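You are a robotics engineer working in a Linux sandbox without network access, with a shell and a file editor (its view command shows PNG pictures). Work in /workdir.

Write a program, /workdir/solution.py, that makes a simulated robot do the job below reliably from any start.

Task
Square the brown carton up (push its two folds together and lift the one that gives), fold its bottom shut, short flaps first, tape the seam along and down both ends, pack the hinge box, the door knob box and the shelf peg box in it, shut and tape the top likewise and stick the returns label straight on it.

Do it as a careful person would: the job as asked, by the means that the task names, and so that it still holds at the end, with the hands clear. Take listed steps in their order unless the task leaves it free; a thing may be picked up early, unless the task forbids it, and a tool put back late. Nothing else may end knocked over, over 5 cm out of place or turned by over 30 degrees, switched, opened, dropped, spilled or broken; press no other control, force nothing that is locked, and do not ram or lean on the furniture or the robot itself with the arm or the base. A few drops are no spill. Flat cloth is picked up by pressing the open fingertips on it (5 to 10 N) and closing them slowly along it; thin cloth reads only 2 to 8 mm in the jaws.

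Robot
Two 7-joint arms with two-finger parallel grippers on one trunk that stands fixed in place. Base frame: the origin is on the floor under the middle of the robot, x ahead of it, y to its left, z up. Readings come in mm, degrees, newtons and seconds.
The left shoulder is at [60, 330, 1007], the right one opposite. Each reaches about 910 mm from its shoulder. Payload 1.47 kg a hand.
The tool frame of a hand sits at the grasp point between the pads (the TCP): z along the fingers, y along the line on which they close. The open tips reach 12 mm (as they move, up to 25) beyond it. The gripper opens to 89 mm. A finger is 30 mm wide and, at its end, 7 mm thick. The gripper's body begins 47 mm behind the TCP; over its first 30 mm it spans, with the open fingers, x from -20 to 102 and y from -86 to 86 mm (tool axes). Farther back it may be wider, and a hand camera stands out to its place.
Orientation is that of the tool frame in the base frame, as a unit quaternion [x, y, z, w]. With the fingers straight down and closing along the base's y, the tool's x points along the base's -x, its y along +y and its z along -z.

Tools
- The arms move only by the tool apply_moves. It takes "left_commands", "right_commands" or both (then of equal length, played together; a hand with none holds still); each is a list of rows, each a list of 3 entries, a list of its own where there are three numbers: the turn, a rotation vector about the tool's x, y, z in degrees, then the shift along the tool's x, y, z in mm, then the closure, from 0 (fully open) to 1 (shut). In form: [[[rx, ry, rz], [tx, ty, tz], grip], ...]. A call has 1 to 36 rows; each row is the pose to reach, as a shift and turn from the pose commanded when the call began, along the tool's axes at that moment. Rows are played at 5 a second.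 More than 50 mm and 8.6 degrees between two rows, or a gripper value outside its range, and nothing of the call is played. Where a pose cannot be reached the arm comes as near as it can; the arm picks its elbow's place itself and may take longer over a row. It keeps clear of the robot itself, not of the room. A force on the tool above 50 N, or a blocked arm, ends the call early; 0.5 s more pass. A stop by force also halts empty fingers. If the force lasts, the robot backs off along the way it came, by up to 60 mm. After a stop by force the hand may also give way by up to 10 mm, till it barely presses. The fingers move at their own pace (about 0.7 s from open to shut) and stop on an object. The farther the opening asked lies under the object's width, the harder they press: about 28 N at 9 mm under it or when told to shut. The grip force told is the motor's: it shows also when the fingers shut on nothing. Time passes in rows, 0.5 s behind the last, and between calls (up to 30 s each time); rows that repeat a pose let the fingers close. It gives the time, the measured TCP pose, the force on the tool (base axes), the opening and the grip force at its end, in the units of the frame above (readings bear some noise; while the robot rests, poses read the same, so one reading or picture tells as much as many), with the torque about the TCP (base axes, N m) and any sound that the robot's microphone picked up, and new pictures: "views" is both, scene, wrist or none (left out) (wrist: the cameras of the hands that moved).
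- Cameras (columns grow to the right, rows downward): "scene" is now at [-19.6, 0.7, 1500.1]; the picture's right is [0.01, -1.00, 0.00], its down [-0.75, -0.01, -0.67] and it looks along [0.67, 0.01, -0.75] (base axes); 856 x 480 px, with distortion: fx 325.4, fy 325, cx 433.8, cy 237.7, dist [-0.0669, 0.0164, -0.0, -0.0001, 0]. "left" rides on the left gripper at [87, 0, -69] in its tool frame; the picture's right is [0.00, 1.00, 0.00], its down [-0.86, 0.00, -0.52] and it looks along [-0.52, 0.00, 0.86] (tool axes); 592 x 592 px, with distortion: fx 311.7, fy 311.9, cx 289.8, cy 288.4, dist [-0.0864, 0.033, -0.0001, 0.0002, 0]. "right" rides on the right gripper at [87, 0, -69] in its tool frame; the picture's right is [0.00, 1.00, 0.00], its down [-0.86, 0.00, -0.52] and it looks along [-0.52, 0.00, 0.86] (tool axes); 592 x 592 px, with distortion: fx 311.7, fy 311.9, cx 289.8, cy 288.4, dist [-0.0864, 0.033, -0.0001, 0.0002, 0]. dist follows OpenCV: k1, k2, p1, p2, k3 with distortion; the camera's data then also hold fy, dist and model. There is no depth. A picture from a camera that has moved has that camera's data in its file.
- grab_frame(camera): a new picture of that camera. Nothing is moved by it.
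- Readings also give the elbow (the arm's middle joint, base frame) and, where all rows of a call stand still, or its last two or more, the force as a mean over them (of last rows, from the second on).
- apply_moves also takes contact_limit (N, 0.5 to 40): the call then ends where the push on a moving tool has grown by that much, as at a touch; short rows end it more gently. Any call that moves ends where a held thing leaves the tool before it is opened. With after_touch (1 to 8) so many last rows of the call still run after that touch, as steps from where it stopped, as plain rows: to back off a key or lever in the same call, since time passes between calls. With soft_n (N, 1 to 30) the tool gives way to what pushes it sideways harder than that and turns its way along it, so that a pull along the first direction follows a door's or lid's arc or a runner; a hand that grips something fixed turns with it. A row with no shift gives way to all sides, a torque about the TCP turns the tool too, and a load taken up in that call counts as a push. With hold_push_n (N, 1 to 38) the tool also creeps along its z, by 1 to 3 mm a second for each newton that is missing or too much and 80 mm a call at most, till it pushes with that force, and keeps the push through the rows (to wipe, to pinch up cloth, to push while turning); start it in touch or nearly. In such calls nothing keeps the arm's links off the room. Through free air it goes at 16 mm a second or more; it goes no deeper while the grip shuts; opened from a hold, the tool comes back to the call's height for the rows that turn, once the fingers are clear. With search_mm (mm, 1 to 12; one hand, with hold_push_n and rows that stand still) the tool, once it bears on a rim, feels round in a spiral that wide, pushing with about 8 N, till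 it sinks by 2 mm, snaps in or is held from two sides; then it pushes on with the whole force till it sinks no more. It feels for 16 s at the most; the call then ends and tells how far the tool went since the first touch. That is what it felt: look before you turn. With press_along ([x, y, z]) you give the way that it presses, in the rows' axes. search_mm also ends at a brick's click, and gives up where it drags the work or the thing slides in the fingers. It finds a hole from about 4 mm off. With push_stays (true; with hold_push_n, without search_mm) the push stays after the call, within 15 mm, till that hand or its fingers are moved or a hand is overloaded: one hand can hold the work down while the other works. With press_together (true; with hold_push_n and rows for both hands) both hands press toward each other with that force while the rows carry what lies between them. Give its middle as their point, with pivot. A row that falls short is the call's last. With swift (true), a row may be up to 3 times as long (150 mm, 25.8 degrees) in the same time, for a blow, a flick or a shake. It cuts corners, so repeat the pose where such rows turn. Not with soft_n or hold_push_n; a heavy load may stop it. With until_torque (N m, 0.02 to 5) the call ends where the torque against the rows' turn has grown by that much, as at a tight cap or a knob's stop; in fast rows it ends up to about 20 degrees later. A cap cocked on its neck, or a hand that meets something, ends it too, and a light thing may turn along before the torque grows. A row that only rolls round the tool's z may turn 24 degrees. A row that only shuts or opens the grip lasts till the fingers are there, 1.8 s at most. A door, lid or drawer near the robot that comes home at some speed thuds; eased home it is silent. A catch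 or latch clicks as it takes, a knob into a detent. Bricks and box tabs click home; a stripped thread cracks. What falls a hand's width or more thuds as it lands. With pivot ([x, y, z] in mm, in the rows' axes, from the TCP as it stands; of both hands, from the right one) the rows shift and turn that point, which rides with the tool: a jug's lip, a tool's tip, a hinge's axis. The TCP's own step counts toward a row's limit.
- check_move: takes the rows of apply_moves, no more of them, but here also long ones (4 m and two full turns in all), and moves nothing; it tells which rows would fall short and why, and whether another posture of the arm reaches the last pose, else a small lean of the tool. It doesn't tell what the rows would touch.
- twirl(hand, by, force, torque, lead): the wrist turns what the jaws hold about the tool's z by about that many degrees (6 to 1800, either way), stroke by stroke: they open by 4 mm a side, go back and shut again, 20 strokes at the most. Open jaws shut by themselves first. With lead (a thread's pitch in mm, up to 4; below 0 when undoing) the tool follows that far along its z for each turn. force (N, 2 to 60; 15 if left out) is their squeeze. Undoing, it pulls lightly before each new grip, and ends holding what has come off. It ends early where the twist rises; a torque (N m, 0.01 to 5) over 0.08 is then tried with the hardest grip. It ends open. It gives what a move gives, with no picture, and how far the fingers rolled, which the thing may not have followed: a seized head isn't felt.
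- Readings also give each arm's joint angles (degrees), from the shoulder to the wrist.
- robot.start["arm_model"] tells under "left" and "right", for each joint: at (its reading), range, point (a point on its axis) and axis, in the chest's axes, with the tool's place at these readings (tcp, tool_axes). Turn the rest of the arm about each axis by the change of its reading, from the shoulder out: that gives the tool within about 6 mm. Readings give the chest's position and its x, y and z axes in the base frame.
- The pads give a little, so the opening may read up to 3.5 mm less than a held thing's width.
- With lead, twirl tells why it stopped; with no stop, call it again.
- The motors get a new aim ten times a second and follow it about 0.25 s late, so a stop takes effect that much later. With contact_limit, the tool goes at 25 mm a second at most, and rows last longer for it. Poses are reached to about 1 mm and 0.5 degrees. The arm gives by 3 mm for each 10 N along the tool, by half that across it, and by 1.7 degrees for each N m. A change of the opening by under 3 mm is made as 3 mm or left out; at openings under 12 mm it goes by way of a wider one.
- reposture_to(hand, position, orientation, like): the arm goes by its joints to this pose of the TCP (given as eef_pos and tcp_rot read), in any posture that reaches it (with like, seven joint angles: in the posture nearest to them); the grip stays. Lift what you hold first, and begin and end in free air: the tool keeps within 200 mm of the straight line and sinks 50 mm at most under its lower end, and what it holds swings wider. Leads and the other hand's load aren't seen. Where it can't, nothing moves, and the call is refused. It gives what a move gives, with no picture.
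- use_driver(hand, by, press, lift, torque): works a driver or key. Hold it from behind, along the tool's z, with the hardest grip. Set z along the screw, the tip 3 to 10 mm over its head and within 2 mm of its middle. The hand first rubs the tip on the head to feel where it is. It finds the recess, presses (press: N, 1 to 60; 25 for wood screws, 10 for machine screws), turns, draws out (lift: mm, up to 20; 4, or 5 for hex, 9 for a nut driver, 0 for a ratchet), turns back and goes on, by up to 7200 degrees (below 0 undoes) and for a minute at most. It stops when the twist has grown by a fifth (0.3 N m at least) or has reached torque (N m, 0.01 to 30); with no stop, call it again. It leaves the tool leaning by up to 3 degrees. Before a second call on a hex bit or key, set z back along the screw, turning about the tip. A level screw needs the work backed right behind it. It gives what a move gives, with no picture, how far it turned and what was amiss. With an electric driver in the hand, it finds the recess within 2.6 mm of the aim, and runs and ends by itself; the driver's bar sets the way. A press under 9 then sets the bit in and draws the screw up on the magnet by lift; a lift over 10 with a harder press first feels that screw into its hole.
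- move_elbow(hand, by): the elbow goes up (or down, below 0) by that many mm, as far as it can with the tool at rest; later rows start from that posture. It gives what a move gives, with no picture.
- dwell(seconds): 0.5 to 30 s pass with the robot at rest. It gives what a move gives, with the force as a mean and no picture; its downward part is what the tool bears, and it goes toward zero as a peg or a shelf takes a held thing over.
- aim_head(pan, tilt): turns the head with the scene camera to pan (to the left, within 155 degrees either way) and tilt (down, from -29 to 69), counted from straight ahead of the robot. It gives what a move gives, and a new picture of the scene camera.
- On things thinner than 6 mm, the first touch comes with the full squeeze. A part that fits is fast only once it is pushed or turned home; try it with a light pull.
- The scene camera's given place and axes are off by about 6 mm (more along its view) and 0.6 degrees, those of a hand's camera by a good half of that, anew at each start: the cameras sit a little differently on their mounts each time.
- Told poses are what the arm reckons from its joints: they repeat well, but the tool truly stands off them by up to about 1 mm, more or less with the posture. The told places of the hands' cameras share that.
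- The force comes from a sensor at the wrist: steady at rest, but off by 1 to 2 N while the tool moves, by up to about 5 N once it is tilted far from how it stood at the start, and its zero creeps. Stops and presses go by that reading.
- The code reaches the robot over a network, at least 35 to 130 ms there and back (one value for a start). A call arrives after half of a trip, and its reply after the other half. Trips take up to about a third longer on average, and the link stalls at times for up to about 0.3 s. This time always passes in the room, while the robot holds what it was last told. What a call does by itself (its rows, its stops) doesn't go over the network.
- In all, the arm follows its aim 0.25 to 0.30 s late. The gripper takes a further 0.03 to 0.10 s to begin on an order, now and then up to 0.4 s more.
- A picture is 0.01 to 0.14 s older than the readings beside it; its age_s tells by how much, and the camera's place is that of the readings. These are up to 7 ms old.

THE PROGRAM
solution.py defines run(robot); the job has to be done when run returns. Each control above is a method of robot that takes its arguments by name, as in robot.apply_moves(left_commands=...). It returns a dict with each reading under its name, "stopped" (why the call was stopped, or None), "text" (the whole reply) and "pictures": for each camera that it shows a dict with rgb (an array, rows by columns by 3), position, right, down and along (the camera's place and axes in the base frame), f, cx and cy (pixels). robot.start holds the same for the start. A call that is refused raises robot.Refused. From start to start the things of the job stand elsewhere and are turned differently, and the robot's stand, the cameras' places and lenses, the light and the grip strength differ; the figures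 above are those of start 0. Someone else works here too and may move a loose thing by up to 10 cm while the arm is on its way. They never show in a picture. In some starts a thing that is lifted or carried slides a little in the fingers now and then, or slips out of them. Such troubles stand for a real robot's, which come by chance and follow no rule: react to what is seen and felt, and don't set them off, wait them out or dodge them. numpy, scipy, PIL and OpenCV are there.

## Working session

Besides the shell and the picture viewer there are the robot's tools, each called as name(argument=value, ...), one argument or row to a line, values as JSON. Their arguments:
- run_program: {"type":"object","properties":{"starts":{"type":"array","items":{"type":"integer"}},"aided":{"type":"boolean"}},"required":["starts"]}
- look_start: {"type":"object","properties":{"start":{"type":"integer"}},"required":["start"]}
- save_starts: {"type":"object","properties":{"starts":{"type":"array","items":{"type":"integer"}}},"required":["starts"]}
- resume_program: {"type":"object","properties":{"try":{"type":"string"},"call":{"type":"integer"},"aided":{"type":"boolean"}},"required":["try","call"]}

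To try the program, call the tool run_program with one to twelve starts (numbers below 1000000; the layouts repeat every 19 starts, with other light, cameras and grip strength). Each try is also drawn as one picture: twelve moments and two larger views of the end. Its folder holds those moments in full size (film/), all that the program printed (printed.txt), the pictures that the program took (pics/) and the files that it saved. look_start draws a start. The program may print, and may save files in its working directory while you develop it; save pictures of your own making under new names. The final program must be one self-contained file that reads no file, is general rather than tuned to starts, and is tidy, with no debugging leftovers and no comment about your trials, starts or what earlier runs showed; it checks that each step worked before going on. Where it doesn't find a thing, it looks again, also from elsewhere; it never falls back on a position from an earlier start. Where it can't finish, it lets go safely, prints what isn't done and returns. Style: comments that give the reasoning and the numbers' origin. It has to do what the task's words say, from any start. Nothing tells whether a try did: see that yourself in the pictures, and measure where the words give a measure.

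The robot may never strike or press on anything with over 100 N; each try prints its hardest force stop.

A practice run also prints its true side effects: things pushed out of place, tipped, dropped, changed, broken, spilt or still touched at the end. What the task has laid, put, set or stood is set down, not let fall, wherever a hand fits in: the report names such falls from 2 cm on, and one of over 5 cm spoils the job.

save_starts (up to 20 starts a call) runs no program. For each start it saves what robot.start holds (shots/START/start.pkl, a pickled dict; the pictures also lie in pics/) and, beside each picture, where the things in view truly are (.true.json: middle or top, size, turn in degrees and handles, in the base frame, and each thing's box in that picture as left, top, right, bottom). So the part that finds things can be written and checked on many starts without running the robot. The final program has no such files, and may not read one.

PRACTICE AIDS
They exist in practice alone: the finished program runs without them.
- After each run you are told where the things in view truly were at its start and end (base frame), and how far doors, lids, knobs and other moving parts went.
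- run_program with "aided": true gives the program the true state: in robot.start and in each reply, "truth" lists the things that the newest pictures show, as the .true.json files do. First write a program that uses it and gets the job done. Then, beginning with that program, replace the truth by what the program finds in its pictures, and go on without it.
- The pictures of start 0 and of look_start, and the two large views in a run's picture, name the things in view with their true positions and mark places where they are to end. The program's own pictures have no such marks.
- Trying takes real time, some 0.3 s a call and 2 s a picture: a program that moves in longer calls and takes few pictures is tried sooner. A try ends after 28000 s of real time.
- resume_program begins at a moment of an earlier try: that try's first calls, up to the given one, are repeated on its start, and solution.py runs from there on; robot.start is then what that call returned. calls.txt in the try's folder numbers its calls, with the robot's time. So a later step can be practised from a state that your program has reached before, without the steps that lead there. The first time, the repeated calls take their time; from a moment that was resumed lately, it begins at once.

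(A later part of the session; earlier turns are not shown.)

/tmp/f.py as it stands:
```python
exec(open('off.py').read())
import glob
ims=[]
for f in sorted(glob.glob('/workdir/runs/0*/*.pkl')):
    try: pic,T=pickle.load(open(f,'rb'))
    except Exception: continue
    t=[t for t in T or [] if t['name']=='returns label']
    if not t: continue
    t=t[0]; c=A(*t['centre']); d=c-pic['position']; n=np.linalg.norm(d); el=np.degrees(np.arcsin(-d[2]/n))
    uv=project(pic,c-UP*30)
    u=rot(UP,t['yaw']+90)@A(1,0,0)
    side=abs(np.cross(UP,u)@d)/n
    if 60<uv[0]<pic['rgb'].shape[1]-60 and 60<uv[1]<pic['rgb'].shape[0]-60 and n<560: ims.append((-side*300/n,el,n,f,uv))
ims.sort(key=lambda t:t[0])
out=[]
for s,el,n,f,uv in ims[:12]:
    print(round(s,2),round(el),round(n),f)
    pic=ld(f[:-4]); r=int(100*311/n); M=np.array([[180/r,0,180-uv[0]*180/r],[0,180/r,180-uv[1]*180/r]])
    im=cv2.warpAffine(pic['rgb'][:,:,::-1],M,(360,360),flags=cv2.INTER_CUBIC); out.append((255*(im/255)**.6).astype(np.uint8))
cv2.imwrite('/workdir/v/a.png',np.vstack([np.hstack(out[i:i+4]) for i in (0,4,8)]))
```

```bash
cd /workdir/dev; cat lib0.py; echo ------; cat kin.py; echo -----; cat e5.py; echo -----; cat e6.py
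```

```text
import numpy as np, cv2, pickle, json, time
from scipy.spatial.transform import Rotation as Rot
np.set_printoptions(precision=1, suppress=True, linewidth=200)
A = lambda *v: np.array(v, float)
def unit(v):
    v = np.asarray(v, float); return v / np.linalg.norm(v)
def rot(axis, deg): return Rot.from_rotvec(unit(axis) * np.radians(deg)).as_matrix()
def frame(z, x):
    """tool orientation with fingers along z and camera side towards x"""
    z = unit(z); x = np.asarray(x, float); x = unit(x - z * (x @ z))
    return np.column_stack([x, np.cross(z, x), z])
UP = A(0, 0, 1)
DOWN = frame(-UP, A(-1, 0, 0))
def angle(Ra, Rb): return np.degrees(Rot.from_matrix(Ra.T @ Rb).magnitude())
class Bot:
    def __init__(s, robot):
        s.r = robot; s.last = robot.start
        s.cmd = {h: s.pose(h) for h in ('left', 'right')}
        s.grip = {h: (0.0 if s.last[h + '_width'] > 85 else 1.0) for h in ('left', 'right')}
        s.n = 0
    def pose(s, h): return np.array(s.last[h + '_eef_pos'], float), Rot.from_quat(s.last[h + '_tcp_rot']).as_matrix()
    def force(s, h): return np.array(s.last[h + '_ft_force'], float)
    def moment(s, h): return np.array(s.last[h + '_moment'], float)
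    def width(s, h): return s.last[h + '_width']
    def rows(s, h, poses):
        p0, R0 = s.cmd[h]
        return [[np.degrees(Rot.from_matrix(R0.T @ R).as_rotvec()).round(3).tolist(), (R0.T @ (p - p0)).round(2).tolist(), float(g)] for p, R, g in poses]
    def play(s, paths, views=None, **kw):
        n = max(len(v) for v in paths.values())
        paths = {h: list(v) + [v[-1]] * (n - len(v)) for h, v in paths.items()}
        for k in range(0, n, 36):
            args = {h + '_commands': s.rows(h, v[k:k + 36]) for h, v in paths.items()}
            if views and k + 36 >= n: args['views'] = views
            s.last = s.r.apply_moves(**args, **kw)
            for h, v in paths.items():
                p, R, g = v[k:k + 36][-1]
                s.grip[h] = g
                pm, Rm = s.pose(h)
                s.cmd[h] = (p, R)
                if not s.last['stopped'] and 'hold_push_n' not in kw and 'soft_n' not in kw and (np.linalg.norm(pm - p) > 12 + 1.3 * np.linalg.norm(s.force(h)) or angle(R, Rm) > 10):
                    print('SHORT', h, pm - p, angle(R, Rm), s.q(h), s.last['text'][:300]); raise SystemExit
                if s.last['stopped'] or np.linalg.norm(pm - p) > 12 + 1.3 * np.linalg.norm(s.force(h)) or angle(R, Rm) > 8 or 'hold_push_n' in kw or 'soft_n' in kw: s.cmd[h] = (pm, Rm)
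            if s.last['stopped']:
                print('STOP', s.last['stopped'][:90])
                if 'contact_limit' not in kw: raise SystemExit
                break
        return s.last
    def line(s, a, b, step=45, turn=8, n=1):
        n = max(n, int(np.ceil(max(np.linalg.norm(b[0] - a[0]) / step, angle(a[1], b[1]) / turn))))
        rv = Rot.from_matrix(a[1].T @ b[1]).as_rotvec()
        return [(a[0] + (b[0] - a[0]) * t, a[1] @ Rot.from_rotvec(rv * t).as_matrix(), b[2]) for t in np.arange(1, n + 1) / n]
    def path(s, h, *way, step=45, turn=8):
        cur = (*s.cmd[h], s.grip[h]); out = []
        for w in way:
            w = tuple(w) + (None,) * (3 - len(w))
            w = tuple(c if v is None else v for c, v in zip(cur, w))
            w = (np.asarray(w[0], float), w[1], w[2])
            out += s.line(cur, w, step, turn); cur = w
        return out
    def go(s, h, p=None, R=None, g=None, step=45, turn=8, **kw):
        return s.play({h: s.path(h, (p, R, g), step=step, turn=turn)}, **kw)
    def go2(s, l, r, step=45, turn=8, **kw):
        P = {'left': s.path('left', l, step=step, turn=turn), 'right': s.path('right', r, step=step, turn=turn)}
        n = max(len(v) for v in P.values())
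        return s.play({h: s.line((*s.cmd[h], 0), v[-1], n=n) for h, v in P.items()}, **kw)
    def snap(s, cam, name=None):
        rep = s.r.grab_frame(camera=cam)
        pic = rep['pictures'][cam]
        s.n += 1
        name = name or f'{s.n:03d}_{cam}'
        cv2.imwrite(name + '.png', pic['rgb'][:, :, ::-1])
        pickle.dump((pic, rep.get('truth')), open(name + '.pkl', 'wb'))
        s.truth = rep.get('truth')
        return pic
    def say(s, tag, hands=('left', 'right')):
        print(tag, f"t={s.last['time_s']}", *[f"| {h[0]} p={s.pose(h)[0]} e={s.pose(h)[0]-s.cmd[h][0]} F={s.force(h)}" + (f" w={s.width(h)}" if 0.3 < s.width(h) < 88 else '') for h in hands])
def look_pose(target, direction, dist, xside):
    """tool pose whose camera looks along direction at target from dist"""
    d = unit(direction)
    Rc = frame(d, xside)           # z along view, x towards picture top
    a = np.arcsin(0.52)
    R = Rc @ rot([0, 1, 0], np.degrees(a))
    cam = np.asarray(target, float) - d * dist
    return cam - R @ A(87, 0, -69), R
------

# ---- arm model
JP = np.array([[0, 0, 0], [0, 0, 0], [0, 0, 293], [52.5, 0, 293], [-25, 0, 635.5], [-25, 0, 635.5], [-101, 0, 732.5]], float)
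JT = A(-101, 0, 882.3)
QLO = A(-175, -116, -175, -3, -175, -95, -175); QHI = A(175, 118, 175, 181, 175, 178, 175)
SIDE = {'left': 1, 'right': -1}
def _r(ax, a):
    c, s = np.cos(a), np.sin(a)
    return np.array([[c, -s, 0], [s, c, 0], [0, 0, 1.]]) if ax == 2 else np.array([[c, 0, s], [0, 1, 0], [-s, 0, c]])
def fk(h, q):
    sg = SIDE[h]; R = np.eye(3); t = A(60, 330 * sg, 1007); P = []; W = []
    for i in range(7):
        P.append(R @ JP[i] + t)
        if i % 2: W.append(R[:, 1].copy()); Ri = _r(1, np.radians(q[i]))
        else: W.append(-sg * R[:, 2]); Ri = _r(2, -sg * np.radians(q[i]))
        t = R @ (JP[i] - Ri @ JP[i]) + t; R = R @ Ri
    return R @ JT + t, R * A(-1, -1, 1), np.array(P), np.array(W)
def ik(h, p, R, q0, qref=None, it=60):
    q = np.array(q0, float)
    for k in range(it):
        pc, Rc, P, W = fk(h, q)
        e = np.r_[(p - pc) / 300, Rot.from_matrix(R @ Rc.T).as_rotvec()]
        J = np.vstack([np.cross(W, pc - P).T / 300, W.T])
        Ji = J.T @ np.linalg.inv(J @ J.T + 1e-3 * np.eye(6))
        dq = np.degrees(Ji @ e)
        if qref is not None and k < it - 15:
            dq += (np.eye(7) - Ji @ J) @ (qref - q) * 0.2
        elif np.abs(e).max() < 2e-4: break
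        m = np.abs(dq).max()
        q = np.clip(q + dq * min(1, 20 / max(m, 1e-9)), QLO + 2, QHI - 2)
    pc, Rc, P, W = fk(h, q)
    return q, np.linalg.norm(p - pc) + 5 * angle(R, Rc)
def natural(h, p, R, swing=20):
    """elbow-up posture, the elbow swung outward by about swing degrees"""
    sg = SIDE[h]; w = p - 247 * R[:, 2] - A(60, 330 * sg, 1007)
    az = -sg * np.degrees(np.arctan2(w[1], w[0]))
    best = None
    for q5, q6 in ((0, 60), (60, 50), (-60, 50), (0, -20)):
        for q7 in (-120, 0, 120):
            ref = A(az - swing, 20, swing, 90, 0, 50, 0)
            q, e = ik(h, p, R, A(az - swing, 20, swing, 90, q5, q6, q7), None, 40)
            c = e * 50 + np.abs((q - ref) * A(1, .3, 1, 0, .4, .2, .2)).sum() + 3 * np.maximum(0, np.abs(q[[4, 6]]) - 140).sum()
            if best is None or c < best[0]: best = (c, q, e)
    return best[1], best[2]
def _repost(s, h, p, R, like=None):
    if like is None:
        like, e = natural(h, p, R)
        if e > 2: print('IK residual', h, e)
    try:
        s.last = s.r.reposture_to(hand=h, position=[float(v) for v in p], orientation=Rot.from_matrix(R).as_quat().tolist(), like=[float(v) for v in like])
    except s.r.Refused as e:
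        print('REFUSED', e); raise
    s.cmd[h] = (np.array(p, float), R) if not s.last['stopped'] else s.pose(h)
    if s.last['stopped']: print('STOPPED', s.last['stopped'])
    return True
Bot.repost = _repost
Bot.q = lambda s, h: np.array(s.last[h + '_joint angles'])
def project(pic, X):
    X = np.asarray(X, float); d = X - pic['position']
    z = d @ pic['along']; x = d @ pic['right'] / z; y = d @ pic['down'] / z
    k1, k2, p1, p2, k3 = pic['dist']; r2 = x * x + y * y; k = 1 + r2 * (k1 + r2 * (k2 + r2 * k3))
    return np.stack([pic['f'] * (x * k + 2 * p1 * x * y + p2 * (r2 + 2 * x * x)) + pic['cx'], pic['fy'] * (y * k + p1 * (r2 + 2 * y * y) + 2 * p2 * x * y) + pic['cy']], -1)
def rays(pic, uv):
    K = np.array([[pic['f'], 0, pic['cx']], [0, pic['fy'], pic['cy']], [0, 0, 1]])
    n = cv2.undistortPoints(np.asarray(uv, float).reshape(-1, 1, 2), K, np.asarray(pic['dist'])).reshape(-1, 2)
    return n[:, :1] * pic['right'] + n[:, 1:] * pic['down'] + pic['along']
def on_plane(pic, uv, z):
    d = rays(pic, uv); return pic['position'] + d * ((z - pic['position'][2]) / d[:, 2])[:, None]
def show(b, tag='', cam='scene', name=None):
    b.snap(cam, name)
    T = {t['name']: t for t in b.truth or []}
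    out = []
    if 'brown carton' in T: t = T['brown carton']; out.append(f"C {t['centre']} y{t['yaw']} t{t['tilt']}")
    th = [T[f'brown carton {w} wall']['now'] if w != 'back' else 180 - T['brown carton back wall']['now'] for w in ('left', 'right', 'back') if f'brown carton {w} wall' in T]
    if th: out.append(f'th={th[0]:.1f}')
    for e in ('bottom', 'top'):
        out.append(e[0] + ':' + ' '.join(f"{w[0].upper()}{T[f'brown carton {w} {e} flap']['now']:.0f}" for w in ('left', 'right', 'front', 'back') if f'brown carton {w} {e} flap' in T))
    if 'red tape gun' in T: t = T['red tape gun']; out.append(f"gun {t['centre']} y{t['yaw']} t{t['tilt']}")
    print('   ', tag, f'[{b.n}]', '; '.join(out).replace('.0', ''))
FW = frame(-UP, A(1, 0, 0))
def tip(p, R, L=25.5): return np.asarray(p, float) - L * R[:, 2]
def lean(deg_y, x=A(1, 0, 0)):
    t = np.radians(deg_y); return frame(A(0, np.sin(t), -np.cos(t)), x)
import sys
sys.stdout = open('log.txt', 'w', buffering=1)
def G(w): return 1 - w / 88.8
def arc(p, R, centre, axis, deg, shift=A(0, 0, 0), n=None, g=1):
    n = n or int(abs(deg) / 5) + 1
    return [(centre + rot(axis, deg * t) @ (p - centre) + shift * t, rot(axis, deg * t) @ R, g) for t in np.arange(1, n + 1) / n]
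def carton(b):
    T = {t['name']: t for t in b.truth}
    t = T['brown carton inside']; return A(*t['top']), t['yaw']
def flap_pose(hinge, out, phi, r, lam):
    """shut fingers, camera outward, on the outer face of a flap folded by phi"""
    t, l = np.radians(phi), np.radians(lam)
    along = UP * np.cos(t) - out * np.sin(t); nrm = out * np.cos(t) + UP * np.sin(t)
    R = frame(-UP * np.cos(l) - out * np.sin(l), out)
    return tip(hinge + r * along + nrm * (2 + 13 * abs(nrm @ R[:, 0])), R), R, 1
def extra(b):
    return ' / '.join(t for t in b.last['text'].split('\n') if not t.startswith(('time_s', 'left', 'right', 'chest', 'head', 'truth')))[:200]
-----
def run(robot):
    b = Bot(robot)
    XL = A(-1, 0, 0)
    b.go2((A(500, 50, 1000), None, 1), (A(550, -400, 1000), None, 1))
    RR = lean(8); RL = lean(-7, XL)
    b.repost('right', A(600, -450, 950), RR)
    b.go2((tip(A(629, -30, 800), RL), RL), (tip(A(629, -430, 800), RR),)); print(b.q('left'), b.q('right'))
    b.go2((tip(A(629, -30, 730), RL),), (tip(A(629, -430, 730), RR),), step=15)
    for h in SIDE:
        b.go(h, b.cmd[h][0] - A(0, 0, 15), step=1.5, contact_limit=2)
        b.go(h, b.cmd[h][0] + A(0, 0, 0.5 if h == 'left' else 8.5))
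    b.go('left', b.cmd['left'][0] + A(0, -7, 0), step=3)
    b.go('right', b.cmd['right'][0] + A(0, 30, 0), step=3, contact_limit=3); b.say('right in')
    tl = b.pose('left')[0] + 25.5 * RL[:, 2]; tr = b.pose('right')[0] + 25.5 * RR[:, 2]
    for th, d, ll, rl, dn in ((2, 8, 7, 8, 0), (3.2, 12, 7, 8, 0), (3.5, 22, 7, 8, 0), (8, 20, 7, 8, 0), (13, 13, 7, 8, 0), (20, 9, 7, 8, 0), (30, 7, 7, 10, 1), (40, 5, 10, 15, 3), (50, 3, 18, 20, 5), (60, 2, 28, 25, 8), (75, 1, 38, 30, 10), (88, 0, 45, 35, 12), (96, 0, 48, 35, 12)):
        t = np.radians(th)
        RL, RR = lean(-ll, XL), lean(rl)
        b.go2((tip(tl + A(0, -d, 7 * np.sin(np.radians(ll)) - .8), RL), RL), (tip(tr + A(0, d + 150 * (1 - np.cos(t)), 150 * np.sin(t) - 5.2) - dn * A(0, -np.cos(t), np.sin(t)), RR), RR), step=3, turn=3)
        if th in (8, 50, 96): b.say(f'th {th}'); show(b)
    b.go('right', b.cmd['right'][0] + A(0, -90, -25), step=8); b.say('rel'); show(b)
    b.go('right', b.cmd['right'][0] + A(0, -60, 0), step=8); b.say('rel'); show(b)
    b.go2((b.cmd['left'][0] + A(0, 40, 200),), (b.cmd['right'][0] + A(0, -20, 100),))
    robot.dwell(seconds=10); show(b)
-----
def run(robot):
    b = Bot(robot)
    R = frame(A(1, -.8, 0), A(-1, -1, 0)); p = A(508, -190, 821); T = rot([0, 1, 0], 28)
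    print(natural('left', p, R))
    b.go2((A(480, -60, 1000),), (A(500, -450, 1000), FW))
    b.go('left', p - 60 * R[:, 2] + A(0, 0, 120), T @ R); print(b.q('left'))
    b.go('left', p - 60 * T @ R[:, 2], g=G(36)); b.snap('left'); b.go('left', p, step=15); b.say('at', ['left']); print(b.q('left'))
    b.go('left', p + A(0, 0, 20), g=1, step=5); b.go('left'); b.say('pinch', ['left']); show(b)
    way = []
    for a in range(10, 91, 5):
        Q = rot([0, 1, 0], a)
        z = 720 - (Q @ A(244, 0, -99))[2] + 12 * np.sin(np.radians(a)) ** .5
        way.append((A(510 + 140 * a / 90, -190, z), rot([0, 1, 0], max(a, 28)) @ R, 1))
    b.play({'left': way[:9]}); show(b); print(b.q('left'))
    b.play({'left': way[9:]}); show(b); print(b.q('left'))
    b.go('left', A(650, -190, 964), step=4); b.say('down', ['left']); show(b)
    RR = frame(A(0, 1, -1), A(0, 1, 1)); pr = A(650 - 104, -222, 964)
    b.go('right', pr + A(0, -60, 80), RR, G(40)); b.snap('right'); b.go('right', pr + A(0, -20, 40)); b.go('right', pr, step=15); print(b.q('right'))
    b.go('right', g=1); b.go('right'); b.say('pinch'); show(b)
    pl = b.cmd['left'][0]
    def shear(th):
        t, t0 = np.radians(th), np.radians(42)
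        d = 150 * A(np.sin(t) - np.sin(t0), np.cos(t0) - np.cos(t), 0)
        return (pl + d * A(.3, .5, 0), b.cmd['left'][1], 1), (pr - d * A(.7, .5, 0), RR, 1)
    cur = 42
    for th in (60, 90, 110, 125, 140, 115, 90):
        w = [shear(t) for t in np.linspace(cur, th, 7)[1:]]; cur = th
        b.play({'left': [x[0] for x in w], 'right': [x[1] for x in w]}); b.say(f'th {th}'); show(b)
    b.go('right', g=G(40)); b.go('right'); b.go('right', pr + A(0, -150, 100)); show(b)
```

```bash
cd /workdir/dev; for f in e7 e8 e9 e10 e11 e12 e13; do echo "----- $f"; cat $f.py; done
```

```text
----- e7
def carton(b):
    T = {t['name']: t for t in b.truth}
    t = T['brown carton inside']; return A(*t['top']), t['yaw']
def run(robot):
    b = Bot(robot)
    b.go('left', b.cmd['left'][0] + A(0, 0, 6)); b.cmd['left'] = b.pose('left')
    pl, Rl = b.cmd['left']; pr, RR = b.cmd['right']
    def shear(th):
        t, t0 = np.radians(th), np.radians(90)
        d = 150 * A(np.sin(t) - np.sin(t0), np.cos(t0) - np.cos(t), 0)
        return (pl + d * A(.3, .5, 0), Rl, 1), (pr - d * A(.7, .5, 0), RR, 1)
    cur = 90
    for th in (147, 90):
        w = [shear(t) for t in np.linspace(cur, th, 12)[1:]]; cur = th
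        b.play({'left': [x[0] for x in w], 'right': [x[1] for x in w]}); b.say(f'th {th}'); show(b)
    b.go('right', g=G(40)); b.go('right', pr + A(0, -150, 150)); show(b)
    b.go('right', A(500, -450, 1050), FW)
    c, yaw = carton(b); c[2] = 0
    goal = A(580, -150, 0)
    b.go('left', pl + A(0, 0, 6))
    b.play({'left': arc(*b.cmd['left'], c, UP, 90, goal - c)})
    b.go('left', b.cmd['left'][0] - A(0, 0, 6)); b.say('spun'); show(b); print(carton(b), b.q('left'))
    c, yaw = carton(b)
    # short flaps: hinge 894, the finger follows an arc of 60 mm
    for sgn in (-1, 1):
        out = A(sgn, 0, 0); hinge = A(c[0], c[1] - 15, 894) + out * 107
        R = frame(A(0, .3, -1), A(0, -1, 0))
        def at(phi, r=58, off=8):
            t = np.radians(phi)
            along = UP * np.cos(t) - out * np.sin(t); nrm = out * np.cos(t) + UP * np.sin(t)
            return tip(hinge + r * along + out * off * np.cos(t) + 2 * nrm, R)
        b.go('right', at(-20) + A(0, 0, 70), R, 1); print(b.q('right'))
        b.go('right', at(-20), step=20)
        for a0, a1 in ((-20, 45), (45, 90), (90, 143)):
            b.play({'right': [(at(a), R, 1) for a in np.linspace(a0, a1, 8)[1:]]}); b.say(f'phi {a1}'); show(b)
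        b.go('right', b.cmd['right'][0] + A(0, 0, 160)); show(b)
----- e8
def run(robot):
    b = Bot(robot); show(b)
    c, yaw = carton(b); print(c, yaw)
    out = {'left': A(0, 1, 0), 'right': A(0, -1, 0)}
    hinge = {h: A(c[0], c[1], 894) + out[h] * 112 for h in out}
    at = lambda h, a: flap_pose(hinge[h], out[h], a, 56, np.interp(a, [115, 160], [20, 8]))
    b.go2(*[(at(h, 70)[0] + A(0, 0, 50), at(h, 70)[1]) for h in out])
    b.go2(*[at(h, 70) for h in out], step=20)
    for a0, a1 in ((70, 110), (110, 140), (140, 150), (150, 158), (158, 120), (120, 80), (80, 120), (120, 160), (160, 168), (168, 120), (120, 80)):
        b.play({h: [at(h, a) for a in np.linspace(a0, a1, 6)[1:]] for h in out}); b.say(f'phi {a1}')
        if a1 in (150, 158, 80, 168): show(b)
    b.go2(*[(b.cmd[h][0] + A(0, 0, 160) + 40 * out[h],) for h in out]); show(b)
----- e9
def hold_pose(hinge, out, phi, r, w, lam, camx):
    """open fingers across the seam; the outer finger on the flap"""
    t = np.radians(phi); e = np.cross(UP, out)
    along = UP * np.cos(t) - out * np.sin(t); nrm = out * np.cos(t) + UP * np.sin(t)
    R = frame(-UP * np.cos(np.radians(lam)) + A(1, 0, 0) * np.sin(np.radians(lam)), camx)
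    return tip(hinge + r * along + 2 * nrm - out * (w / 2) + UP * 15 * np.sin(np.radians(lam)), R), R, G(w)
def run(robot):
    b = Bot(robot)
    c = A(588, -199, 0)
    R = frame(A(0, -.8, -1), A(0, -1, 0))
    b.go('right', A(500, -480, 1080), FW, 1); b.repost('left', A(665, -95, 1050), R); b.go('left', g=G(40)); print(b.q('left'))
    b.go('left', A(665, -135, 968), step=20); b.go('left', g=1); b.go('left'); b.say('pinch')
    goal = A(580, -150, 0)
    b.play({'left': arc(*b.cmd['left'], c, UP, 90, goal - c)}); show(b)
    b.go('left', g=G(34)); b.go('left', b.cmd['left'][0] + A(0, 0, 90)); show(b)
    c, yaw = carton(b); print(c, yaw)
    oL, oR = A(0, 1, 0), A(0, -1, 0)
    L = lambda a: hold_pose(A(c[0] - 75, c[1] + 77, 897), oL, a, 57, 34, 15, A(-1, 0, 0))
    Rr = lambda a: flap_pose(A(c[0] + 5, c[1] - 77, 897), oR, a, 52, 35)
    print(natural('left', *L(0)[:2]))
    b.repost('left', L(-8)[0] + A(0, 0, 80), L(-8)[1])
    b.go('right', Rr(-20)[0] + A(0, 0, 60), Rr(-20)[1]); print(b.q('left'), b.q('right'))
    b.go2(L(-8), Rr(-12), step=15); show(b)
    cur = (-8, -12)
    for nxt in ((0, 0), (15, 15), (40, 45), (45, 90), (70, 94), (90, 94), (97, 94)):
        s = np.linspace(cur, nxt, 7)[1:]; cur = nxt
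        b.play({'left': [L(a) for a in s[:, 0]], 'right': [Rr(a) for a in s[:, 1]]}); b.say(f'{nxt}'); show(b)
    b.go('right', b.cmd['right'][0] + A(0, -60, 100)); b.go('left', b.cmd['left'][0] - A(0, 0, 4)); b.say('held'); show(b)
    b.go('right', A(560, -480, 1000), FW)
    Gm = rot(UP, 10); H = A(573, -589, 749)
    gp, gR = grip_in_gun(47, 35)
    p, R = H + Gm @ gp, Gm @ gR
    b.go('right', p + A(0, 0, 150), R); print(b.q('right'))
    b.go('right', p + A(0, 0, 20), g=.4); b.go('right', p - A(0, 0, 6), step=2, contact_limit=2); b.say('at', ['right'])
    b.go('right', g=1); b.go('right'); b.say('grip', ['right'])
    gp = Gm.T @ (b.pose('right')[0] - H); print(gp)
    b.go('right', p + A(0, 0, 50), step=8); b.go('right', p + A(0, 0, 280), step=25)
    p2, R2 = tool_for(A(c[0] + 112 + 12 + 25, -400, 900), gun_R(A(-1, 0, 0), 10), gp, gR)
    b.go('right', p2, R2, step=20, turn=5); b.say('up'); print(b.q('right')); show(b); gt(b); b.snap('right'); b.snap('left')
----- e10
def run(robot):
    b = Bot(robot); b.grip['left'] = G(34)
    b.go('left', b.cmd['left'][0] - A(0, 0, 8)); b.say('hold'); show(b)
    c, yaw = carton(b); c[2] = 899
    e = rot(UP, yaw) @ A(1, 0, 0); d = -e
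    gp, gR = A(36.9, .7, .9), grip_in_gun(47, 35)[1]
    at = lambda s, z, beta: (*tool_for(c + e * s + UP * z, gun_R(d, beta), gp, gR), 1)
    b.go('right', *at(100, 70, 30), step=25, turn=5); print(b.q('right'))
    b.go('right', *at(140, 0, 15), step=20, turn=4)
    b.go('right', *at(140, -55, 8), step=15); b.say('out'); print(b.q('right')); b.snap('right'); gt(b)
    def rep(tag): b.say(tag); print('    M', b.moment('right').round(2).tolist(), b.last['text'][-200:].replace('\n', ' ') if 'sound' in b.last['text'] else ''); b.snap('right')
    for s in (130, 126, 122, 118, 114):
        b.go('right', *at(s, -55, 8), step=4); b.say(f's {s}')
    for z in (-35, -15, 0):
        b.go('right', *at(116, z, 8), step=5); rep(f'z {z}')
    b.play({'right': [at(114 + 3 * np.cos(t), 3 * np.sin(t), 8 + 5 * t) for t in np.linspace(0, np.pi / 2, 8)]}); rep('edge')
    for s, be in ((90, 20), (50, 25), (0, 25)):
        b.go('right', *at(s, 3, be), step=6); rep(f's {s}')
    show(b)
----- e11
def run(robot):
    b = Bot(robot); b.grip['left'] = G(34)
    c, yaw = A(581, -144, 899), 6
    e = rot(UP, yaw) @ A(1, 0, 0); d = -e
    gp, gR = A(36.9, .7, .9), grip_in_gun(47, 35)[1]
    at = lambda s, z, beta: (*tool_for(c + e * s + UP * z, gun_R(d, beta), gp, gR), 1)
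    b.cmd['right'] = at(50, 3, 25)[:2]
    b.go('left', b.cmd['left'][0] + A(-40, 60, 80)); show(b); b.say('off')
    b.go('left', A(480, 100, 1050))
    p, R = look_pose(A(620, -144, 900), A(0.15, -1, -.7), 300, UP)
    b.repost('left', p, R); b.snap('left')
    def rep(tag): b.say(tag, ['right']); print('    M', b.moment('right').round(2).tolist(), b.last['text'][-200:].replace('\n', ' ') if 'sound' in b.last['text'] else ''); b.snap('left')
    for s, be in ((0, 30), (-50, 40), (-100, 45)):
        b.go('right', *at(s, 4, be), step=6); rep(f's {s}')
    show(b)
----- e12
def run(robot):
    b = Bot(robot); b.grip['left'] = G(34)
    c, yaw = A(581, -144, 899), 6
    e = rot(UP, yaw) @ A(1, 0, 0); d = -e; l = np.cross(UP, e)
    gp, gR = A(36.9, .7, .9), grip_in_gun(47, 35)[1]
    at = lambda s, z, beta: (*tool_for(c + e * s + UP * z, gun_R(d, beta), gp, gR), 1)
    b.cmd['right'] = at(-100, 4, 45)[:2]
    R = frame(-l - UP * .9, UP)
    p = tip(c + l * 42 + UP * 11, R)
    b.go('left', p + A(0, 20, 40), R, 1); b.go('left', p - A(0, 0, 12), step=8); b.say('hold'); print(b.q('left'), b.q('right'))
    def rep(tag, pic=True):
        b.say(tag); print('    M', b.moment('right').round(2).tolist(), b.q('right'), b.last['text'][-200:].replace('\n', ' ') if 'sound' in b.last['text'] else '')
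        if pic: show(b)
    b.go('right', *at(-112, 4, 48), step=6)
    b.play({'right': [at(-112 - 7 * np.sin(t), -3 + 7 * np.cos(t), 48 + 3 * t) for t in np.linspace(0, np.pi / 2, 8)]}); rep('edge')
    for z in (-20, -40, -60):
        b.go('right', *at(-119, z, 52), step=5); rep(f'z {z}', z == -60)
    for be in (46, 40, 34, 28, 22):
        b.go('right', *at(-119, -60, be), turn=2); rep(f'beta {be}', be == 22)
    b.go('right', *at(-125, -70, 22), step=4); rep('pull', 0)
    b.go('right', *at(-135, -70, 22), step=4); rep('pull', 0)
    b.go('right', *at(-160, -70, 22), step=6); rep('pull')
    b.go('right', *at(-160, 50, 30), step=15); rep('up')
    b.go('right', b.cmd['right'][0] + A(60, -200, 0), step=25); rep('away')
----- e13
def hold_pose(hinge, out, e, phi, r, w, lam):
    """open fingers across the seam; the outer finger on the flap"""
    t = np.radians(phi)
    along = UP * np.cos(t) - out * np.sin(t); nrm = out * np.cos(t) + UP * np.sin(t)
    R = frame(-UP * np.cos(np.radians(lam)) + e * np.sin(np.radians(lam)), -e)
    return tip(hinge + r * along + 2 * nrm - out * (w / 2) + UP * 15 * np.sin(np.radians(lam)), R), R, G(w)
def run(robot):
    b = Bot(robot)
    c = A(588, -199, 0)
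    R = frame(A(0, -.8, -1), A(0, -1, 0))
    b.go('right', A(500, -480, 1080), FW, 1); b.repost('left', A(665, -95, 1050), R); b.go('left', g=G(40)); print(b.q('left'))
    b.go('left', A(665, -135, 968), step=20); b.go('left', g=1); b.go('left'); b.say('pinch')
    goal = A(590, -130, 0)
    b.play({'left': arc(*b.cmd['left'], c, UP, 50, goal - c)}); show(b)
    b.go('left', g=G(34)); b.go('left', b.cmd['left'][0] + A(0, 0, 100)); show(b)
    c, yaw = carton(b); print(c, yaw); c[2] = 897
    e = rot(UP, yaw) @ A(1, 0, 0); e *= np.sign(e[0]); l = np.cross(UP, e)
    L = lambda a: hold_pose(c - 75 * e + 77 * l, l, e, a, 57, 34, 15)
    Rr = lambda a: flap_pose(c - 5 * e - 77 * l, -l, a, 52, 35)
    print(natural('left', *L(0)[:2]))
    b.repost('left', L(-8)[0] + A(0, 0, 100), L(-8)[1])
    b.repost('right', Rr(-20)[0] + A(0, -40, 100), Rr(-20)[1]); print(b.q('left'), b.q('right'))
    b.go2(L(-8), Rr(-12), step=15); show(b)
    cur = (-8, -12)
    for nxt in ((0, 0), (15, 15), (40, 45), (45, 90), (70, 94), (90, 94), (97, 94)):
        s = np.linspace(cur, nxt, 7)[1:]; cur = nxt
        b.play({'left': [L(a) for a in s[:, 0]], 'right': [Rr(a) for a in s[:, 1]]}); b.say(f'{nxt}'); show(b)
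    b.go('right', b.cmd['right'][0] - 60 * l + A(0, 0, 100)); b.go('left', b.cmd['left'][0] - A(0, 0, 4)); b.say('held'); show(b)
    b.repost('right', A(560, -480, 1050), FW)
    Gm = rot(UP, 10); H = A(573, -589, 749)
    gp, gR = grip_in_gun(47, 35)
    p, R = H + Gm @ gp, Gm @ gR
    b.go('right', p + A(0, 0, 150), R); print(b.q('right'))
    b.go('right', p + A(0, 0, 20), g=.4); b.go('right', p - A(0, 0, 6), step=2, contact_limit=2); b.say('at', ['right'])
    b.go('right', g=1); b.go('right'); b.say('grip', ['right'])
    gp = Gm.T @ (b.pose('right')[0] - H); print(gp)
    b.go('right', p + A(0, 0, 50), step=8); b.go('right', p + A(0, 0, 280), step=25)
    c[2] = 899
    p2, R2 = tool_for(c + 200 * e + UP * 70, gun_R(-e, 30), gp, gR)
    b.go('right', p2, R2, step=20, turn=5); b.say('up'); print(b.q('right')); show(b); gt(b); b.snap('right'); b.snap('left')
```

```bash
cd /workdir/dev; for f in gun0 flip0 e21 e22 e25 e28 e29 e30; do echo "----- $f"; cat $f.py; done
```

```text
----- gun0
ROLLER = A(235, -34, 0)     # in the gun's frame, from the handle's middle
def gun_R(d, beta):
    """gun frame for travel along d with the handle leaning beta degrees from upright towards d"""
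    t = np.radians(beta); u = -(UP * np.cos(t) + d * np.sin(t)); w = np.cross(UP, d)
    return np.column_stack([u, np.cross(w, u), w])
def grip_in_gun(alpha, along):
    t = np.radians(alpha)
    return A(along, 0, 2), frame(A(np.sin(t), 0, -np.cos(t)), A(1, 0, 0))
def tool_for(roller, G, gp, gR): return roller + G @ (gp - ROLLER), G @ gR
def gt(b): 
    print('      ', [(t['centre'], t['yaw'], t['tilt'], t['handles']) for t in b.truth if 'gun' in t['name']])
----- flip0
def side_grip(mid, n, u, a, half):
    """open fingertips on the wall whose inward normal is n; the hand raised by a towards u"""
    t = np.radians(a); z = n * np.cos(t) - u * np.sin(t); x = n * np.sin(t) + u * np.cos(t)
    R = frame(z, x)
    return mid - n * half + 13 * np.sign(a) * (u - x) - 13 * z, R, 0
def flip_path(h, mid, l, sense, half=76, lift=100):
    n = -SIDE[h] * l; out = []
    for k in range(1, 5): out.append(side_grip(mid + UP * lift * k / 4, n, UP, 45, half))
    top = mid + UP * lift
    for a in np.linspace(45, 0, 9)[1:]: out.append(side_grip(top, n, UP, a, half))
    for th in np.linspace(0, 180, 31)[1:]: out.append(side_grip(top, n, rot(l, sense * th) @ UP, 0, half))
    for a in np.linspace(0, -65, 12)[1:]: out.append(side_grip(top, n, -UP, a, half))
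    return out
----- e21
def run(robot):
    b = Bot(robot); b.grip['left'] = 1
    b.go('left', b.cmd['left'][0] + A(0, 60, 140))
    Gm = rot(UP, 10); H = A(573, -589, 749)
    gp, gR = A(35.3, -.2, .2), grip_in_gun(47, 35)[1]
    p, R = H + Gm @ gp, Gm @ gR
    b.go('right', p + A(0, 0, 280), R, step=25, turn=6); print(b.q('right'))
    b.go('right', p + A(0, 0, 30), step=25); b.go('right', p - A(0, 0, 5), step=3, contact_limit=3); b.say('down', ['right']); show(b)
    b.go('right', g=.4); b.say('open', ['right']); print(extra(b)); b.go('right', p + A(0, 0, 200), g=.4); show(b)
    c, yaw = carton(b); c[2] = 832; print(c, yaw)
    X, Y = A(1, 0, 0), A(0, 1, 0)
    def spin(h, psi, gap=0):
        e = rot(UP, psi) @ X; l = np.cross(UP, e); sg = SIDE[h]
        return side_grip(c + sg * (51 * (X - e) + (79 + gap) * l), -sg * Y, UP, 45, 0)
    for h in SIDE:
        p, R, g = spin(h, yaw, 30)
        b.repost(h, p + UP * 170, R)
    b.go2(*[spin(h, yaw, 30) for h in SIDE], step=30); b.go2(*[spin(h, yaw) for h in SIDE], step=6); b.say('at'); show(b)
    b.play({h: [spin(h, a) for a in np.linspace(yaw, 0, 12)] for h in SIDE}); b.say('spun'); show(b)
    for half in (77, 75):
        b.go2(*[side_grip(c, -SIDE[h] * Y, UP, 45, half) for h in SIDE]); b.say(f'half {half}')
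    P = {h: flip_path(h, c, Y, 1, 75) for h in SIDE}
    for k0, k1 in ((0, 4), (4, 12), (12, 22), (22, 32), (32, 42), (42, 53)):
        b.play({h: P[h][k0:k1] for h in SIDE}); b.say(f'{k1}'); show(b)
    print(b.q('left'), b.q('right'))
----- e22
def spread_pose(hinge, out, phi, r, lam):
    t, l = np.radians(phi), np.radians(lam)
    along = UP * np.cos(t) + out * np.sin(t); nrm = -out * np.cos(t) + UP * np.sin(t)
    R = frame(-UP * np.cos(l) - out * np.sin(l), out)
    return tip(hinge + r * along + nrm * (2 + 13 * abs(nrm @ R[:, 0])), R), R, 1
def run(robot):
    b = Bot(robot); X, Y = A(1, 0, 0), A(0, 1, 0)
    c = A(598, -124, 932)
    for h in SIDE: b.cmd[h] = side_grip(c, -SIDE[h] * Y, -UP, -65, 75)[:2]
    b.go2(*[(b.cmd[h][0] - UP * 125,) for h in SIDE], step=25); b.say('low')
    for k in range(3):
        b.go2(*[(b.cmd[h][0] - UP * 7,) for h in SIDE], step=4); b.say('low')
    show(b)
    b.go2(*[(b.cmd[h][0] + SIDE[h] * Y * 20,) for h in SIDE], step=7); print(extra(b))
    b.go2(*[(b.cmd[h][0] + UP * 130, None, 1) for h in SIDE]); show(b)
    T = {t['name']: t for t in b.truth}
    for k, t in T.items(): print(k, t.get('centre', t.get('top')), t.get('size'), t.get('yaw'), t.get('now'))
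    c = (A(*T['brown carton left wall']['centre']) + A(*T['brown carton right wall']['centre'])) / 2; c[2] = 825
    at = lambda h, a: spread_pose(c + SIDE[h] * 77 * Y, SIDE[h] * Y, a, 55, 20)
    b.go2(*[(at(h, -14)[0] + UP * 45, at(h, -14)[1]) for h in SIDE]); b.go2(*[at(h, -14) for h in SIDE], step=15); show(b)
    for a0, a1 in ((-14, 30), (30, 70), (70, 102), (102, 20)):
        b.play({h: [at(h, a) for a in np.linspace(a0, a1, 8)[1:]] for h in SIDE}); b.say(f'phi {a1}'); show(b)
    b.go2(*[(b.cmd[h][0] + UP * 150 + SIDE[h] * Y * 30,) for h in SIDE]); show(b)
    b.go('right', A(520, -450, 1080))
----- e25
def run(robot):
    b = Bot(robot); X, Y = A(1, 0, 0), A(0, 1, 0)
    c = A(591, -146, 0); b.go('left', b.cmd['left'][0] + UP * 60)
    def find(name, cam='left'):
        b.snap(cam); return [t for t in b.truth if t['name'] == name][0]
    for name, s, floor, tilt in (('door knob box', 33, 729, 9), ('shelf peg box', 0, 765, 0)):
        t = find(name, 'scene' if 'peg' in name else 'left')
        for z in (1000, 900, 830)['knob' in name:]:
            L, W, H = t['size']; u = rot(UP, t['yaw']) @ X
            if u[1] > 0: u = -u
            R = frame(-UP * np.cos(.1) + u * np.sin(.1), u)
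            top = A(*t['centre'][:2], 720 + H); p = tip(top - UP * 16, R, 24.5)
            if z == 1000: b.repost('left', A(*p[:2], z), R)
            else: b.go('left', A(*p[:2], z), R, G(W + 24))
            t = find(name); print(z, t['centre'], t['yaw'])
        b.go('left', p, step=15); b.say('at', ['left'])
        b.go('left', g=G(W - 6)); b.say('grip', ['left']); print(b.last['left_grasp_force'])
        b.go('left', p + UP * 40, step=15); b.go('left', A(*p[:2], 940)); b.say('up', ['left'])
        R2 = rot(Y, -tilt) @ frame(-UP * np.cos(.1) - Y * np.sin(.1), -Y)
        Q = R2 @ R.T
        p2 = c + X * s + Y * 6 + UP * floor + Q @ (p - A(*top[:2], 720))
        R1 = frame(-UP * np.cos(.25) - Y * np.sin(.25), -Y)
        b.go('left', A(*c[:2], 940) + 12 * Y, R1); b.go('left', A(*p2[:2], 850), R2, step=20); b.go('left', p2 + UP * 22, step=20); b.say('in', ['left']); print(b.q('left'))
        b.go('left', p2 - UP * 10, step=3, contact_limit=1.5); b.say('touch', ['left']); print(b.cmd['left'][0] - p2)
        b.go('left', g=G(W + 7)); b.go('left', b.cmd['left'][0] - 30 * R2[:, 2], step=10); b.go('left', A(*c[:2], 940) + 12 * Y, R1); b.snap('left', name[:4]); print(extra(b))
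        print([(t['name'], t['centre'], t['yaw'], t['tilt']) for t in b.truth if 'box' in t['name'] or t['name'] == 'brown carton'])
        b.go('left', A(420, 300, 1080))
    show(b)
    t = find('returns label', 'scene'); print(t)
    for k, (d, dist) in enumerate(((A(.5, -.3, -1), 200), (A(1, -.6, -.35), 230), (A(.1, -1, -.35), 230))):
        p, R = look_pose(A(*t['centre']) - UP * 10, d, dist, UP if k else X)
        b.repost('left', p + UP * 130, R); b.go('left', p + UP * 20); b.snap('left', f'lab{k}'); b.go('left', p + UP * 130)
----- e28
def hold_pose(hinge, out, e, phi, r, w, lam):
    t = np.radians(phi)
    along = UP * np.cos(t) - out * np.sin(t); nrm = out * np.cos(t) + UP * np.sin(t)
    R = frame(-UP * np.cos(np.radians(lam)) + e * np.sin(np.radians(lam)), -e)
    return tip(hinge + r * along + 2 * nrm - out * (w / 2) + UP * 15 * np.sin(np.radians(lam)), R), R, G(w)
def where(b):
    T = {t['name']: t for t in b.truth}; t = T['brown carton']; yaw = t['yaw'] + 180
    e = rot(UP, yaw) @ A(1, 0, 0); l = np.cross(UP, e); th = np.radians(87.4)
    c = A(*t['centre']) + 77 * (l * np.sin(th) - e * np.cos(th)); c[2] = 0
    return c, (yaw + 180) % 360 - 180, e, l
def run(robot):
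    b = Bot(robot); X, Y = A(1, 0, 0), A(0, 1, 0); show(b)
    c, yaw, e, l = where(b); print(c, yaw)
    goal = A(590, -130, 0)
    RL = frame(-UP - .25 * l, -l); RR = frame(-UP + .1 * l, l)
    pl, pr = tip(c - 112 * e + UP * 862, RL), tip(c + 112 * e + UP * 862, RR)
    b.repost('left', pl + UP * 130, RL); b.repost('right', pr + UP * 130, RR)
    b.go2((pl + UP * 70, RL, G(40)), (pr + UP * 70, RR, G(40))); b.go2((pl,), (pr,), step=15); b.go2((None, None, 1), (None, None, 1)); b.say('pinch'); print(b.q('left'), b.q('right'))
    b.play({h: arc(*b.cmd[h], c, UP, -39 - yaw, goal - c) for h in SIDE}); b.say('spun'); print(b.q('left'), b.q('right'))
    b.go2((None, None, G(30)), (None, None, G(30))); b.go2(*[(b.cmd[h][0] + UP * 90,) for h in SIDE]); show(b)
    c, yaw, e, l = where(b); print(c, yaw)
    out = {'left': -e, 'right': e}
    hinge = {h: c + UP * 820 + out[h] * 112 for h in out}
    at = lambda h, a: flap_pose(hinge[h], out[h], a, 56, np.interp(a, [0, 70, 115, 160], [3, 18, 18, 8]))
    for h in out: print(h, [natural(h, *at(h, a)[:2])[1].round(1) for a in (-15, 0, 45, 90, 120, 160)], natural(h, *at(h, 0)[:2])[0])
    b.go2(*[(at(h, -15)[0] + A(0, 0, 80), at(h, -15)[1], 1) for h in out]); print(b.q('left'), b.q('right'))
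    b.go2(*[at(h, -15) for h in out], step=20)
    for a0, a1 in ((-15, 40), (40, 90), (90, 130), (130, 160), (160, 120), (120, 70)):
        b.play({h: [at(h, a) for a in np.linspace(a0, a1, 8)[1:]] for h in out}); b.say(f'phi {a1}'); show(b)
    b.go2(*[(b.cmd[h][0] + A(0, 0, 120) + 20 * out[h],) for h in out]); show(b)
    c, yaw, e, l = where(b); print(c, yaw); c[2] = 823
    def L(a):
        p, R, g = hold_pose(c - 75 * e + 77 * l, l, e, max(a, 0), 57, 34, 15); return p + l * max(-a, 0) * 1.5 - UP * max(-a, 0) * .6, R, g
    def Rr(a):
        p, R, g = flap_pose(c - 5 * e - 77 * l, -l, max(a, 0), 52, 35); return p - l * max(-a, 0) * 1.3 - UP * max(-a, 0) * .6, R, g
    b.go('right', Rr(-55)[0] + UP * 150, Rr(-55)[1]); b.go('left', L(-55)[0] + UP * 150, L(-55)[1], G(34)); print(b.q('left'), b.q('right'))
    b.go2(L(-55), Rr(-55), step=20); show(b)
    cur = (-55, -55)
    for nxt in ((-25, -25), (0, 0), (15, 15), (40, 45), (45, 90), (70, 94), (90, 94), (97, 94)):
        s = np.linspace(cur, nxt, 7)[1:]; cur = nxt
        b.play({'left': [L(a) for a in s[:, 0]], 'right': [Rr(a) for a in s[:, 1]]}); b.say(f'{nxt}'); show(b)
    b.go('right', b.cmd['right'][0] - 60 * l + A(0, 0, 100)); b.go('left', b.cmd['left'][0] - A(0, 0, 10)); b.say('held'); show(b)
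----- e29
def where(b):
    T = {t['name']: t for t in b.truth}; t = T['brown carton']; yaw = t['yaw'] + 180
    e = rot(UP, yaw) @ A(1, 0, 0); l = np.cross(UP, e); th = np.radians(89)
    c = A(*t['centre']) + 77 * (l * np.sin(th) - e * np.cos(th)); c[2] = 0
    return c, (yaw + 180) % 360 - 180, e, l
def run(robot):
    b = Bot(robot); b.grip['left'] = G(34)
    b.go('left', b.cmd['left'][0] - A(0, 0, 9)); b.say('hold'); show(b)
    c, yaw, e, l = where(b); c[2] = 825; d = -e; print(c, yaw)
    b.go('right', b.cmd['right'][0] + A(0, -80, 100)); b.repost('right', A(560, -480, 1050), FW)
    Gm = rot(UP, 10); H = A(573, -589, 749)
    gp, gR = grip_in_gun(47, 35)
    p0, R0 = H + Gm @ gp, Gm @ gR
    b.go('right', p0 + A(0, 0, 150), R0)
    b.go('right', p0 + A(0, 0, 20), g=.4); b.go('right', p0 - A(0, 0, 6), step=2, contact_limit=2)
    b.go('right', g=1); b.go('right'); b.say('grip', ['right'])
    gp = Gm.T @ (b.pose('right')[0] - H); print(gp)
    b.go('right', p0 + A(0, 0, 50), step=8); b.go('right', p0 + A(0, 0, 280), step=25)
    at = lambda s, z, beta: (*tool_for(c + e * s + UP * z, gun_R(d, beta), gp, gR), 1)
    def rep(tag, pic=True):
        B = np.column_stack([e, l, UP])
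        print(tag, 'F', b.force('right') @ B, 'err', (b.pose('right')[0] - b.cmd['right'][0]) @ B, 'FL', b.force('left') @ B, 'q', b.q('right'), extra(b))
        if pic: show(b)
    b.go('right', *at(190, 90, 30), step=20, turn=5); b.go('right', *at(150, 20, 15), step=20, turn=4)
    b.go('right', *at(140, -55, 8), step=15); rep('out')
    b.go('right', *at(116, -55, 8), step=4); rep('press', 0)
    b.go('right', *at(116, -3, 8), step=6); rep('z 0', 0)
    b.play({'right': [at(113 + 3 * np.cos(t), -3 + 6 * np.sin(t), 8 + 5 * t) for t in np.linspace(0, np.pi / 2, 8)]}); rep('edge', 0)
    b.go('right', *at(90, 3, 20), step=6); b.go('right', *at(50, 3, 25), step=6); rep('s 50')
    try: b.go('left', b.cmd['left'][0] - 10 * e + 20 * l + A(0, 0, 70))
    except SystemExit: pass
    R = frame(-l - UP * .9, UP); p = tip(c + l * 58 - 30 * e + UP * 9, R)
    b.go('left', p + 90 * l + UP * 170, g=1); b.repost('left', p + 90 * l + UP * 170, R); b.go('left', p + UP * 20); b.go('left', p - UP * 10, step=8); rep('anchor'); print(b.q('left'))
    for s, be in ((0, 30), (-50, 40), (-100, 45), (-114, 48)):
        b.go('right', *at(s, 4, be), step=6); rep(f's {s}', s == -50)
    b.play({'right': [at(-114 - 17 * np.sin(t), -6 + 11 * np.cos(t), 48 + 3 * t) for t in np.linspace(0, np.pi / 2, 8)]}); rep('edge', 0)
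    b.go('right', *at(-131, -15, 52), step=5); b.go('right', *at(-122, -17, 52), step=5); rep('press', 0)
    b.go('right', *at(-122, -55, 52), step=5); rep('z -55')
    b.go('right', *at(-150, -55, 52), step=5); rep('off', 0)
    b.go('right', *at(-200, -40, 52), step=10); rep('off')
    b.go('right', *at(-235, 0, 52), step=10); rep('off')
    b.go('right', *at(-235, 80, 45), step=15); rep('off')
    b.go('left', b.cmd['left'][0] + A(0, 60, 140))
    p, R = H + Gm @ gp, Gm @ gR
    b.go('right', p + A(0, 0, 280), R, step=25, turn=6)
    b.go('right', p + A(0, 0, 30), step=25); b.go('right', p - A(0, 0, 5), step=3, contact_limit=3)
    b.go('right', g=.4); b.go('right', p + A(0, 0, 280), g=.4); show(b)
    for k, (s, dd) in enumerate(((-112, e - .8 * UP), (112, -e * .45 - UP))):
        p, R = look_pose(c + s * e - UP * 20, dd, 260, UP if k == 0 else e); b.repost('left' if k == 0 else 'right', p, R); b.snap('left' if k == 0 else 'right')
----- e30
def run(robot):
    b = Bot(robot); b.grip['left'] = 1
    c, yaw = A(601.1, -120.2, 825), -35
    e = rot(UP, yaw) @ A(1, 0, 0); l = np.cross(UP, e); d = -e
    Gm = rot(UP, 10); H = A(573, -589, 749)
    gp, gR = A(35.3, -1.5, .1), grip_in_gun(47, 35)[1]
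    p0, R0 = H + Gm @ gp, Gm @ gR
    at = lambda s, z, beta: (*tool_for(c + e * s + UP * z, gun_R(d, beta), gp, gR), 1)
    b.cmd['right'] = at(50, 3, 25)[:2]
    def rep(tag, pic=True):
        B = np.column_stack([e, l, UP])
        print(tag, 'F', b.force('right') @ B, 'err', (b.pose('right')[0] - b.cmd['right'][0]) @ B, 'FL', b.force('left') @ B, 'q', b.q('right'), extra(b))
        if pic: show(b)
    R = frame(-l - UP * 1.1 + .3 * e, -e); p = tip(c + l * 58 - 30 * e + UP * 5, R)
    print(natural('left', p + UP * 60, R), b.q('left'))
    b.go('left', p + UP * 60 + 20 * l, R); b.go('left', p + UP * 20); b.go('left', p - UP * 10, step=8); rep('anchor'); print(b.q('left'))
    for s, be in ((0, 30), (-50, 40), (-100, 45), (-114, 48)):
        b.go('right', *at(s, 4, be), step=6); rep(f's {s}', s == -50)
    b.play({'right': [at(-114 - 17 * np.sin(t), -6 + 11 * np.cos(t), 48 + 3 * t) for t in np.linspace(0, np.pi / 2, 8)]}); rep('edge', 0)
    b.go('right', *at(-131, -15, 52), step=5); b.go('right', *at(-122, -17, 52), step=5); rep('press', 0)
    b.go('right', *at(-122, -55, 52), step=5); rep('z -55')
    b.go('right', *at(-150, -55, 52), step=5); rep('off', 0)
    b.go('right', *at(-200, -40, 52), step=10); rep('off')
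    b.go('right', *at(-235, 0, 52), step=10); rep('off')
    b.go('right', *at(-235, 80, 45), step=15); rep('off')
    b.go('left', b.cmd['left'][0] + A(-60, 60, 120))
    p, R = H + Gm @ gp, Gm @ gR
    b.go('right', p + A(0, 0, 280), R, step=25, turn=6)
    b.go('right', p + A(0, 0, 30), step=25); b.go('right', p - A(0, 0, 5), step=3, contact_limit=3)
    b.go('right', g=.4); b.go('right', p + A(0, 0, 280), g=.4); show(b)
    p, R = look_pose(c + 112 * e - UP * 20, -e * .45 - UP, 220, e); print(natural('right', p, R)); b.go('right', p, R, 0); b.snap('right')
```

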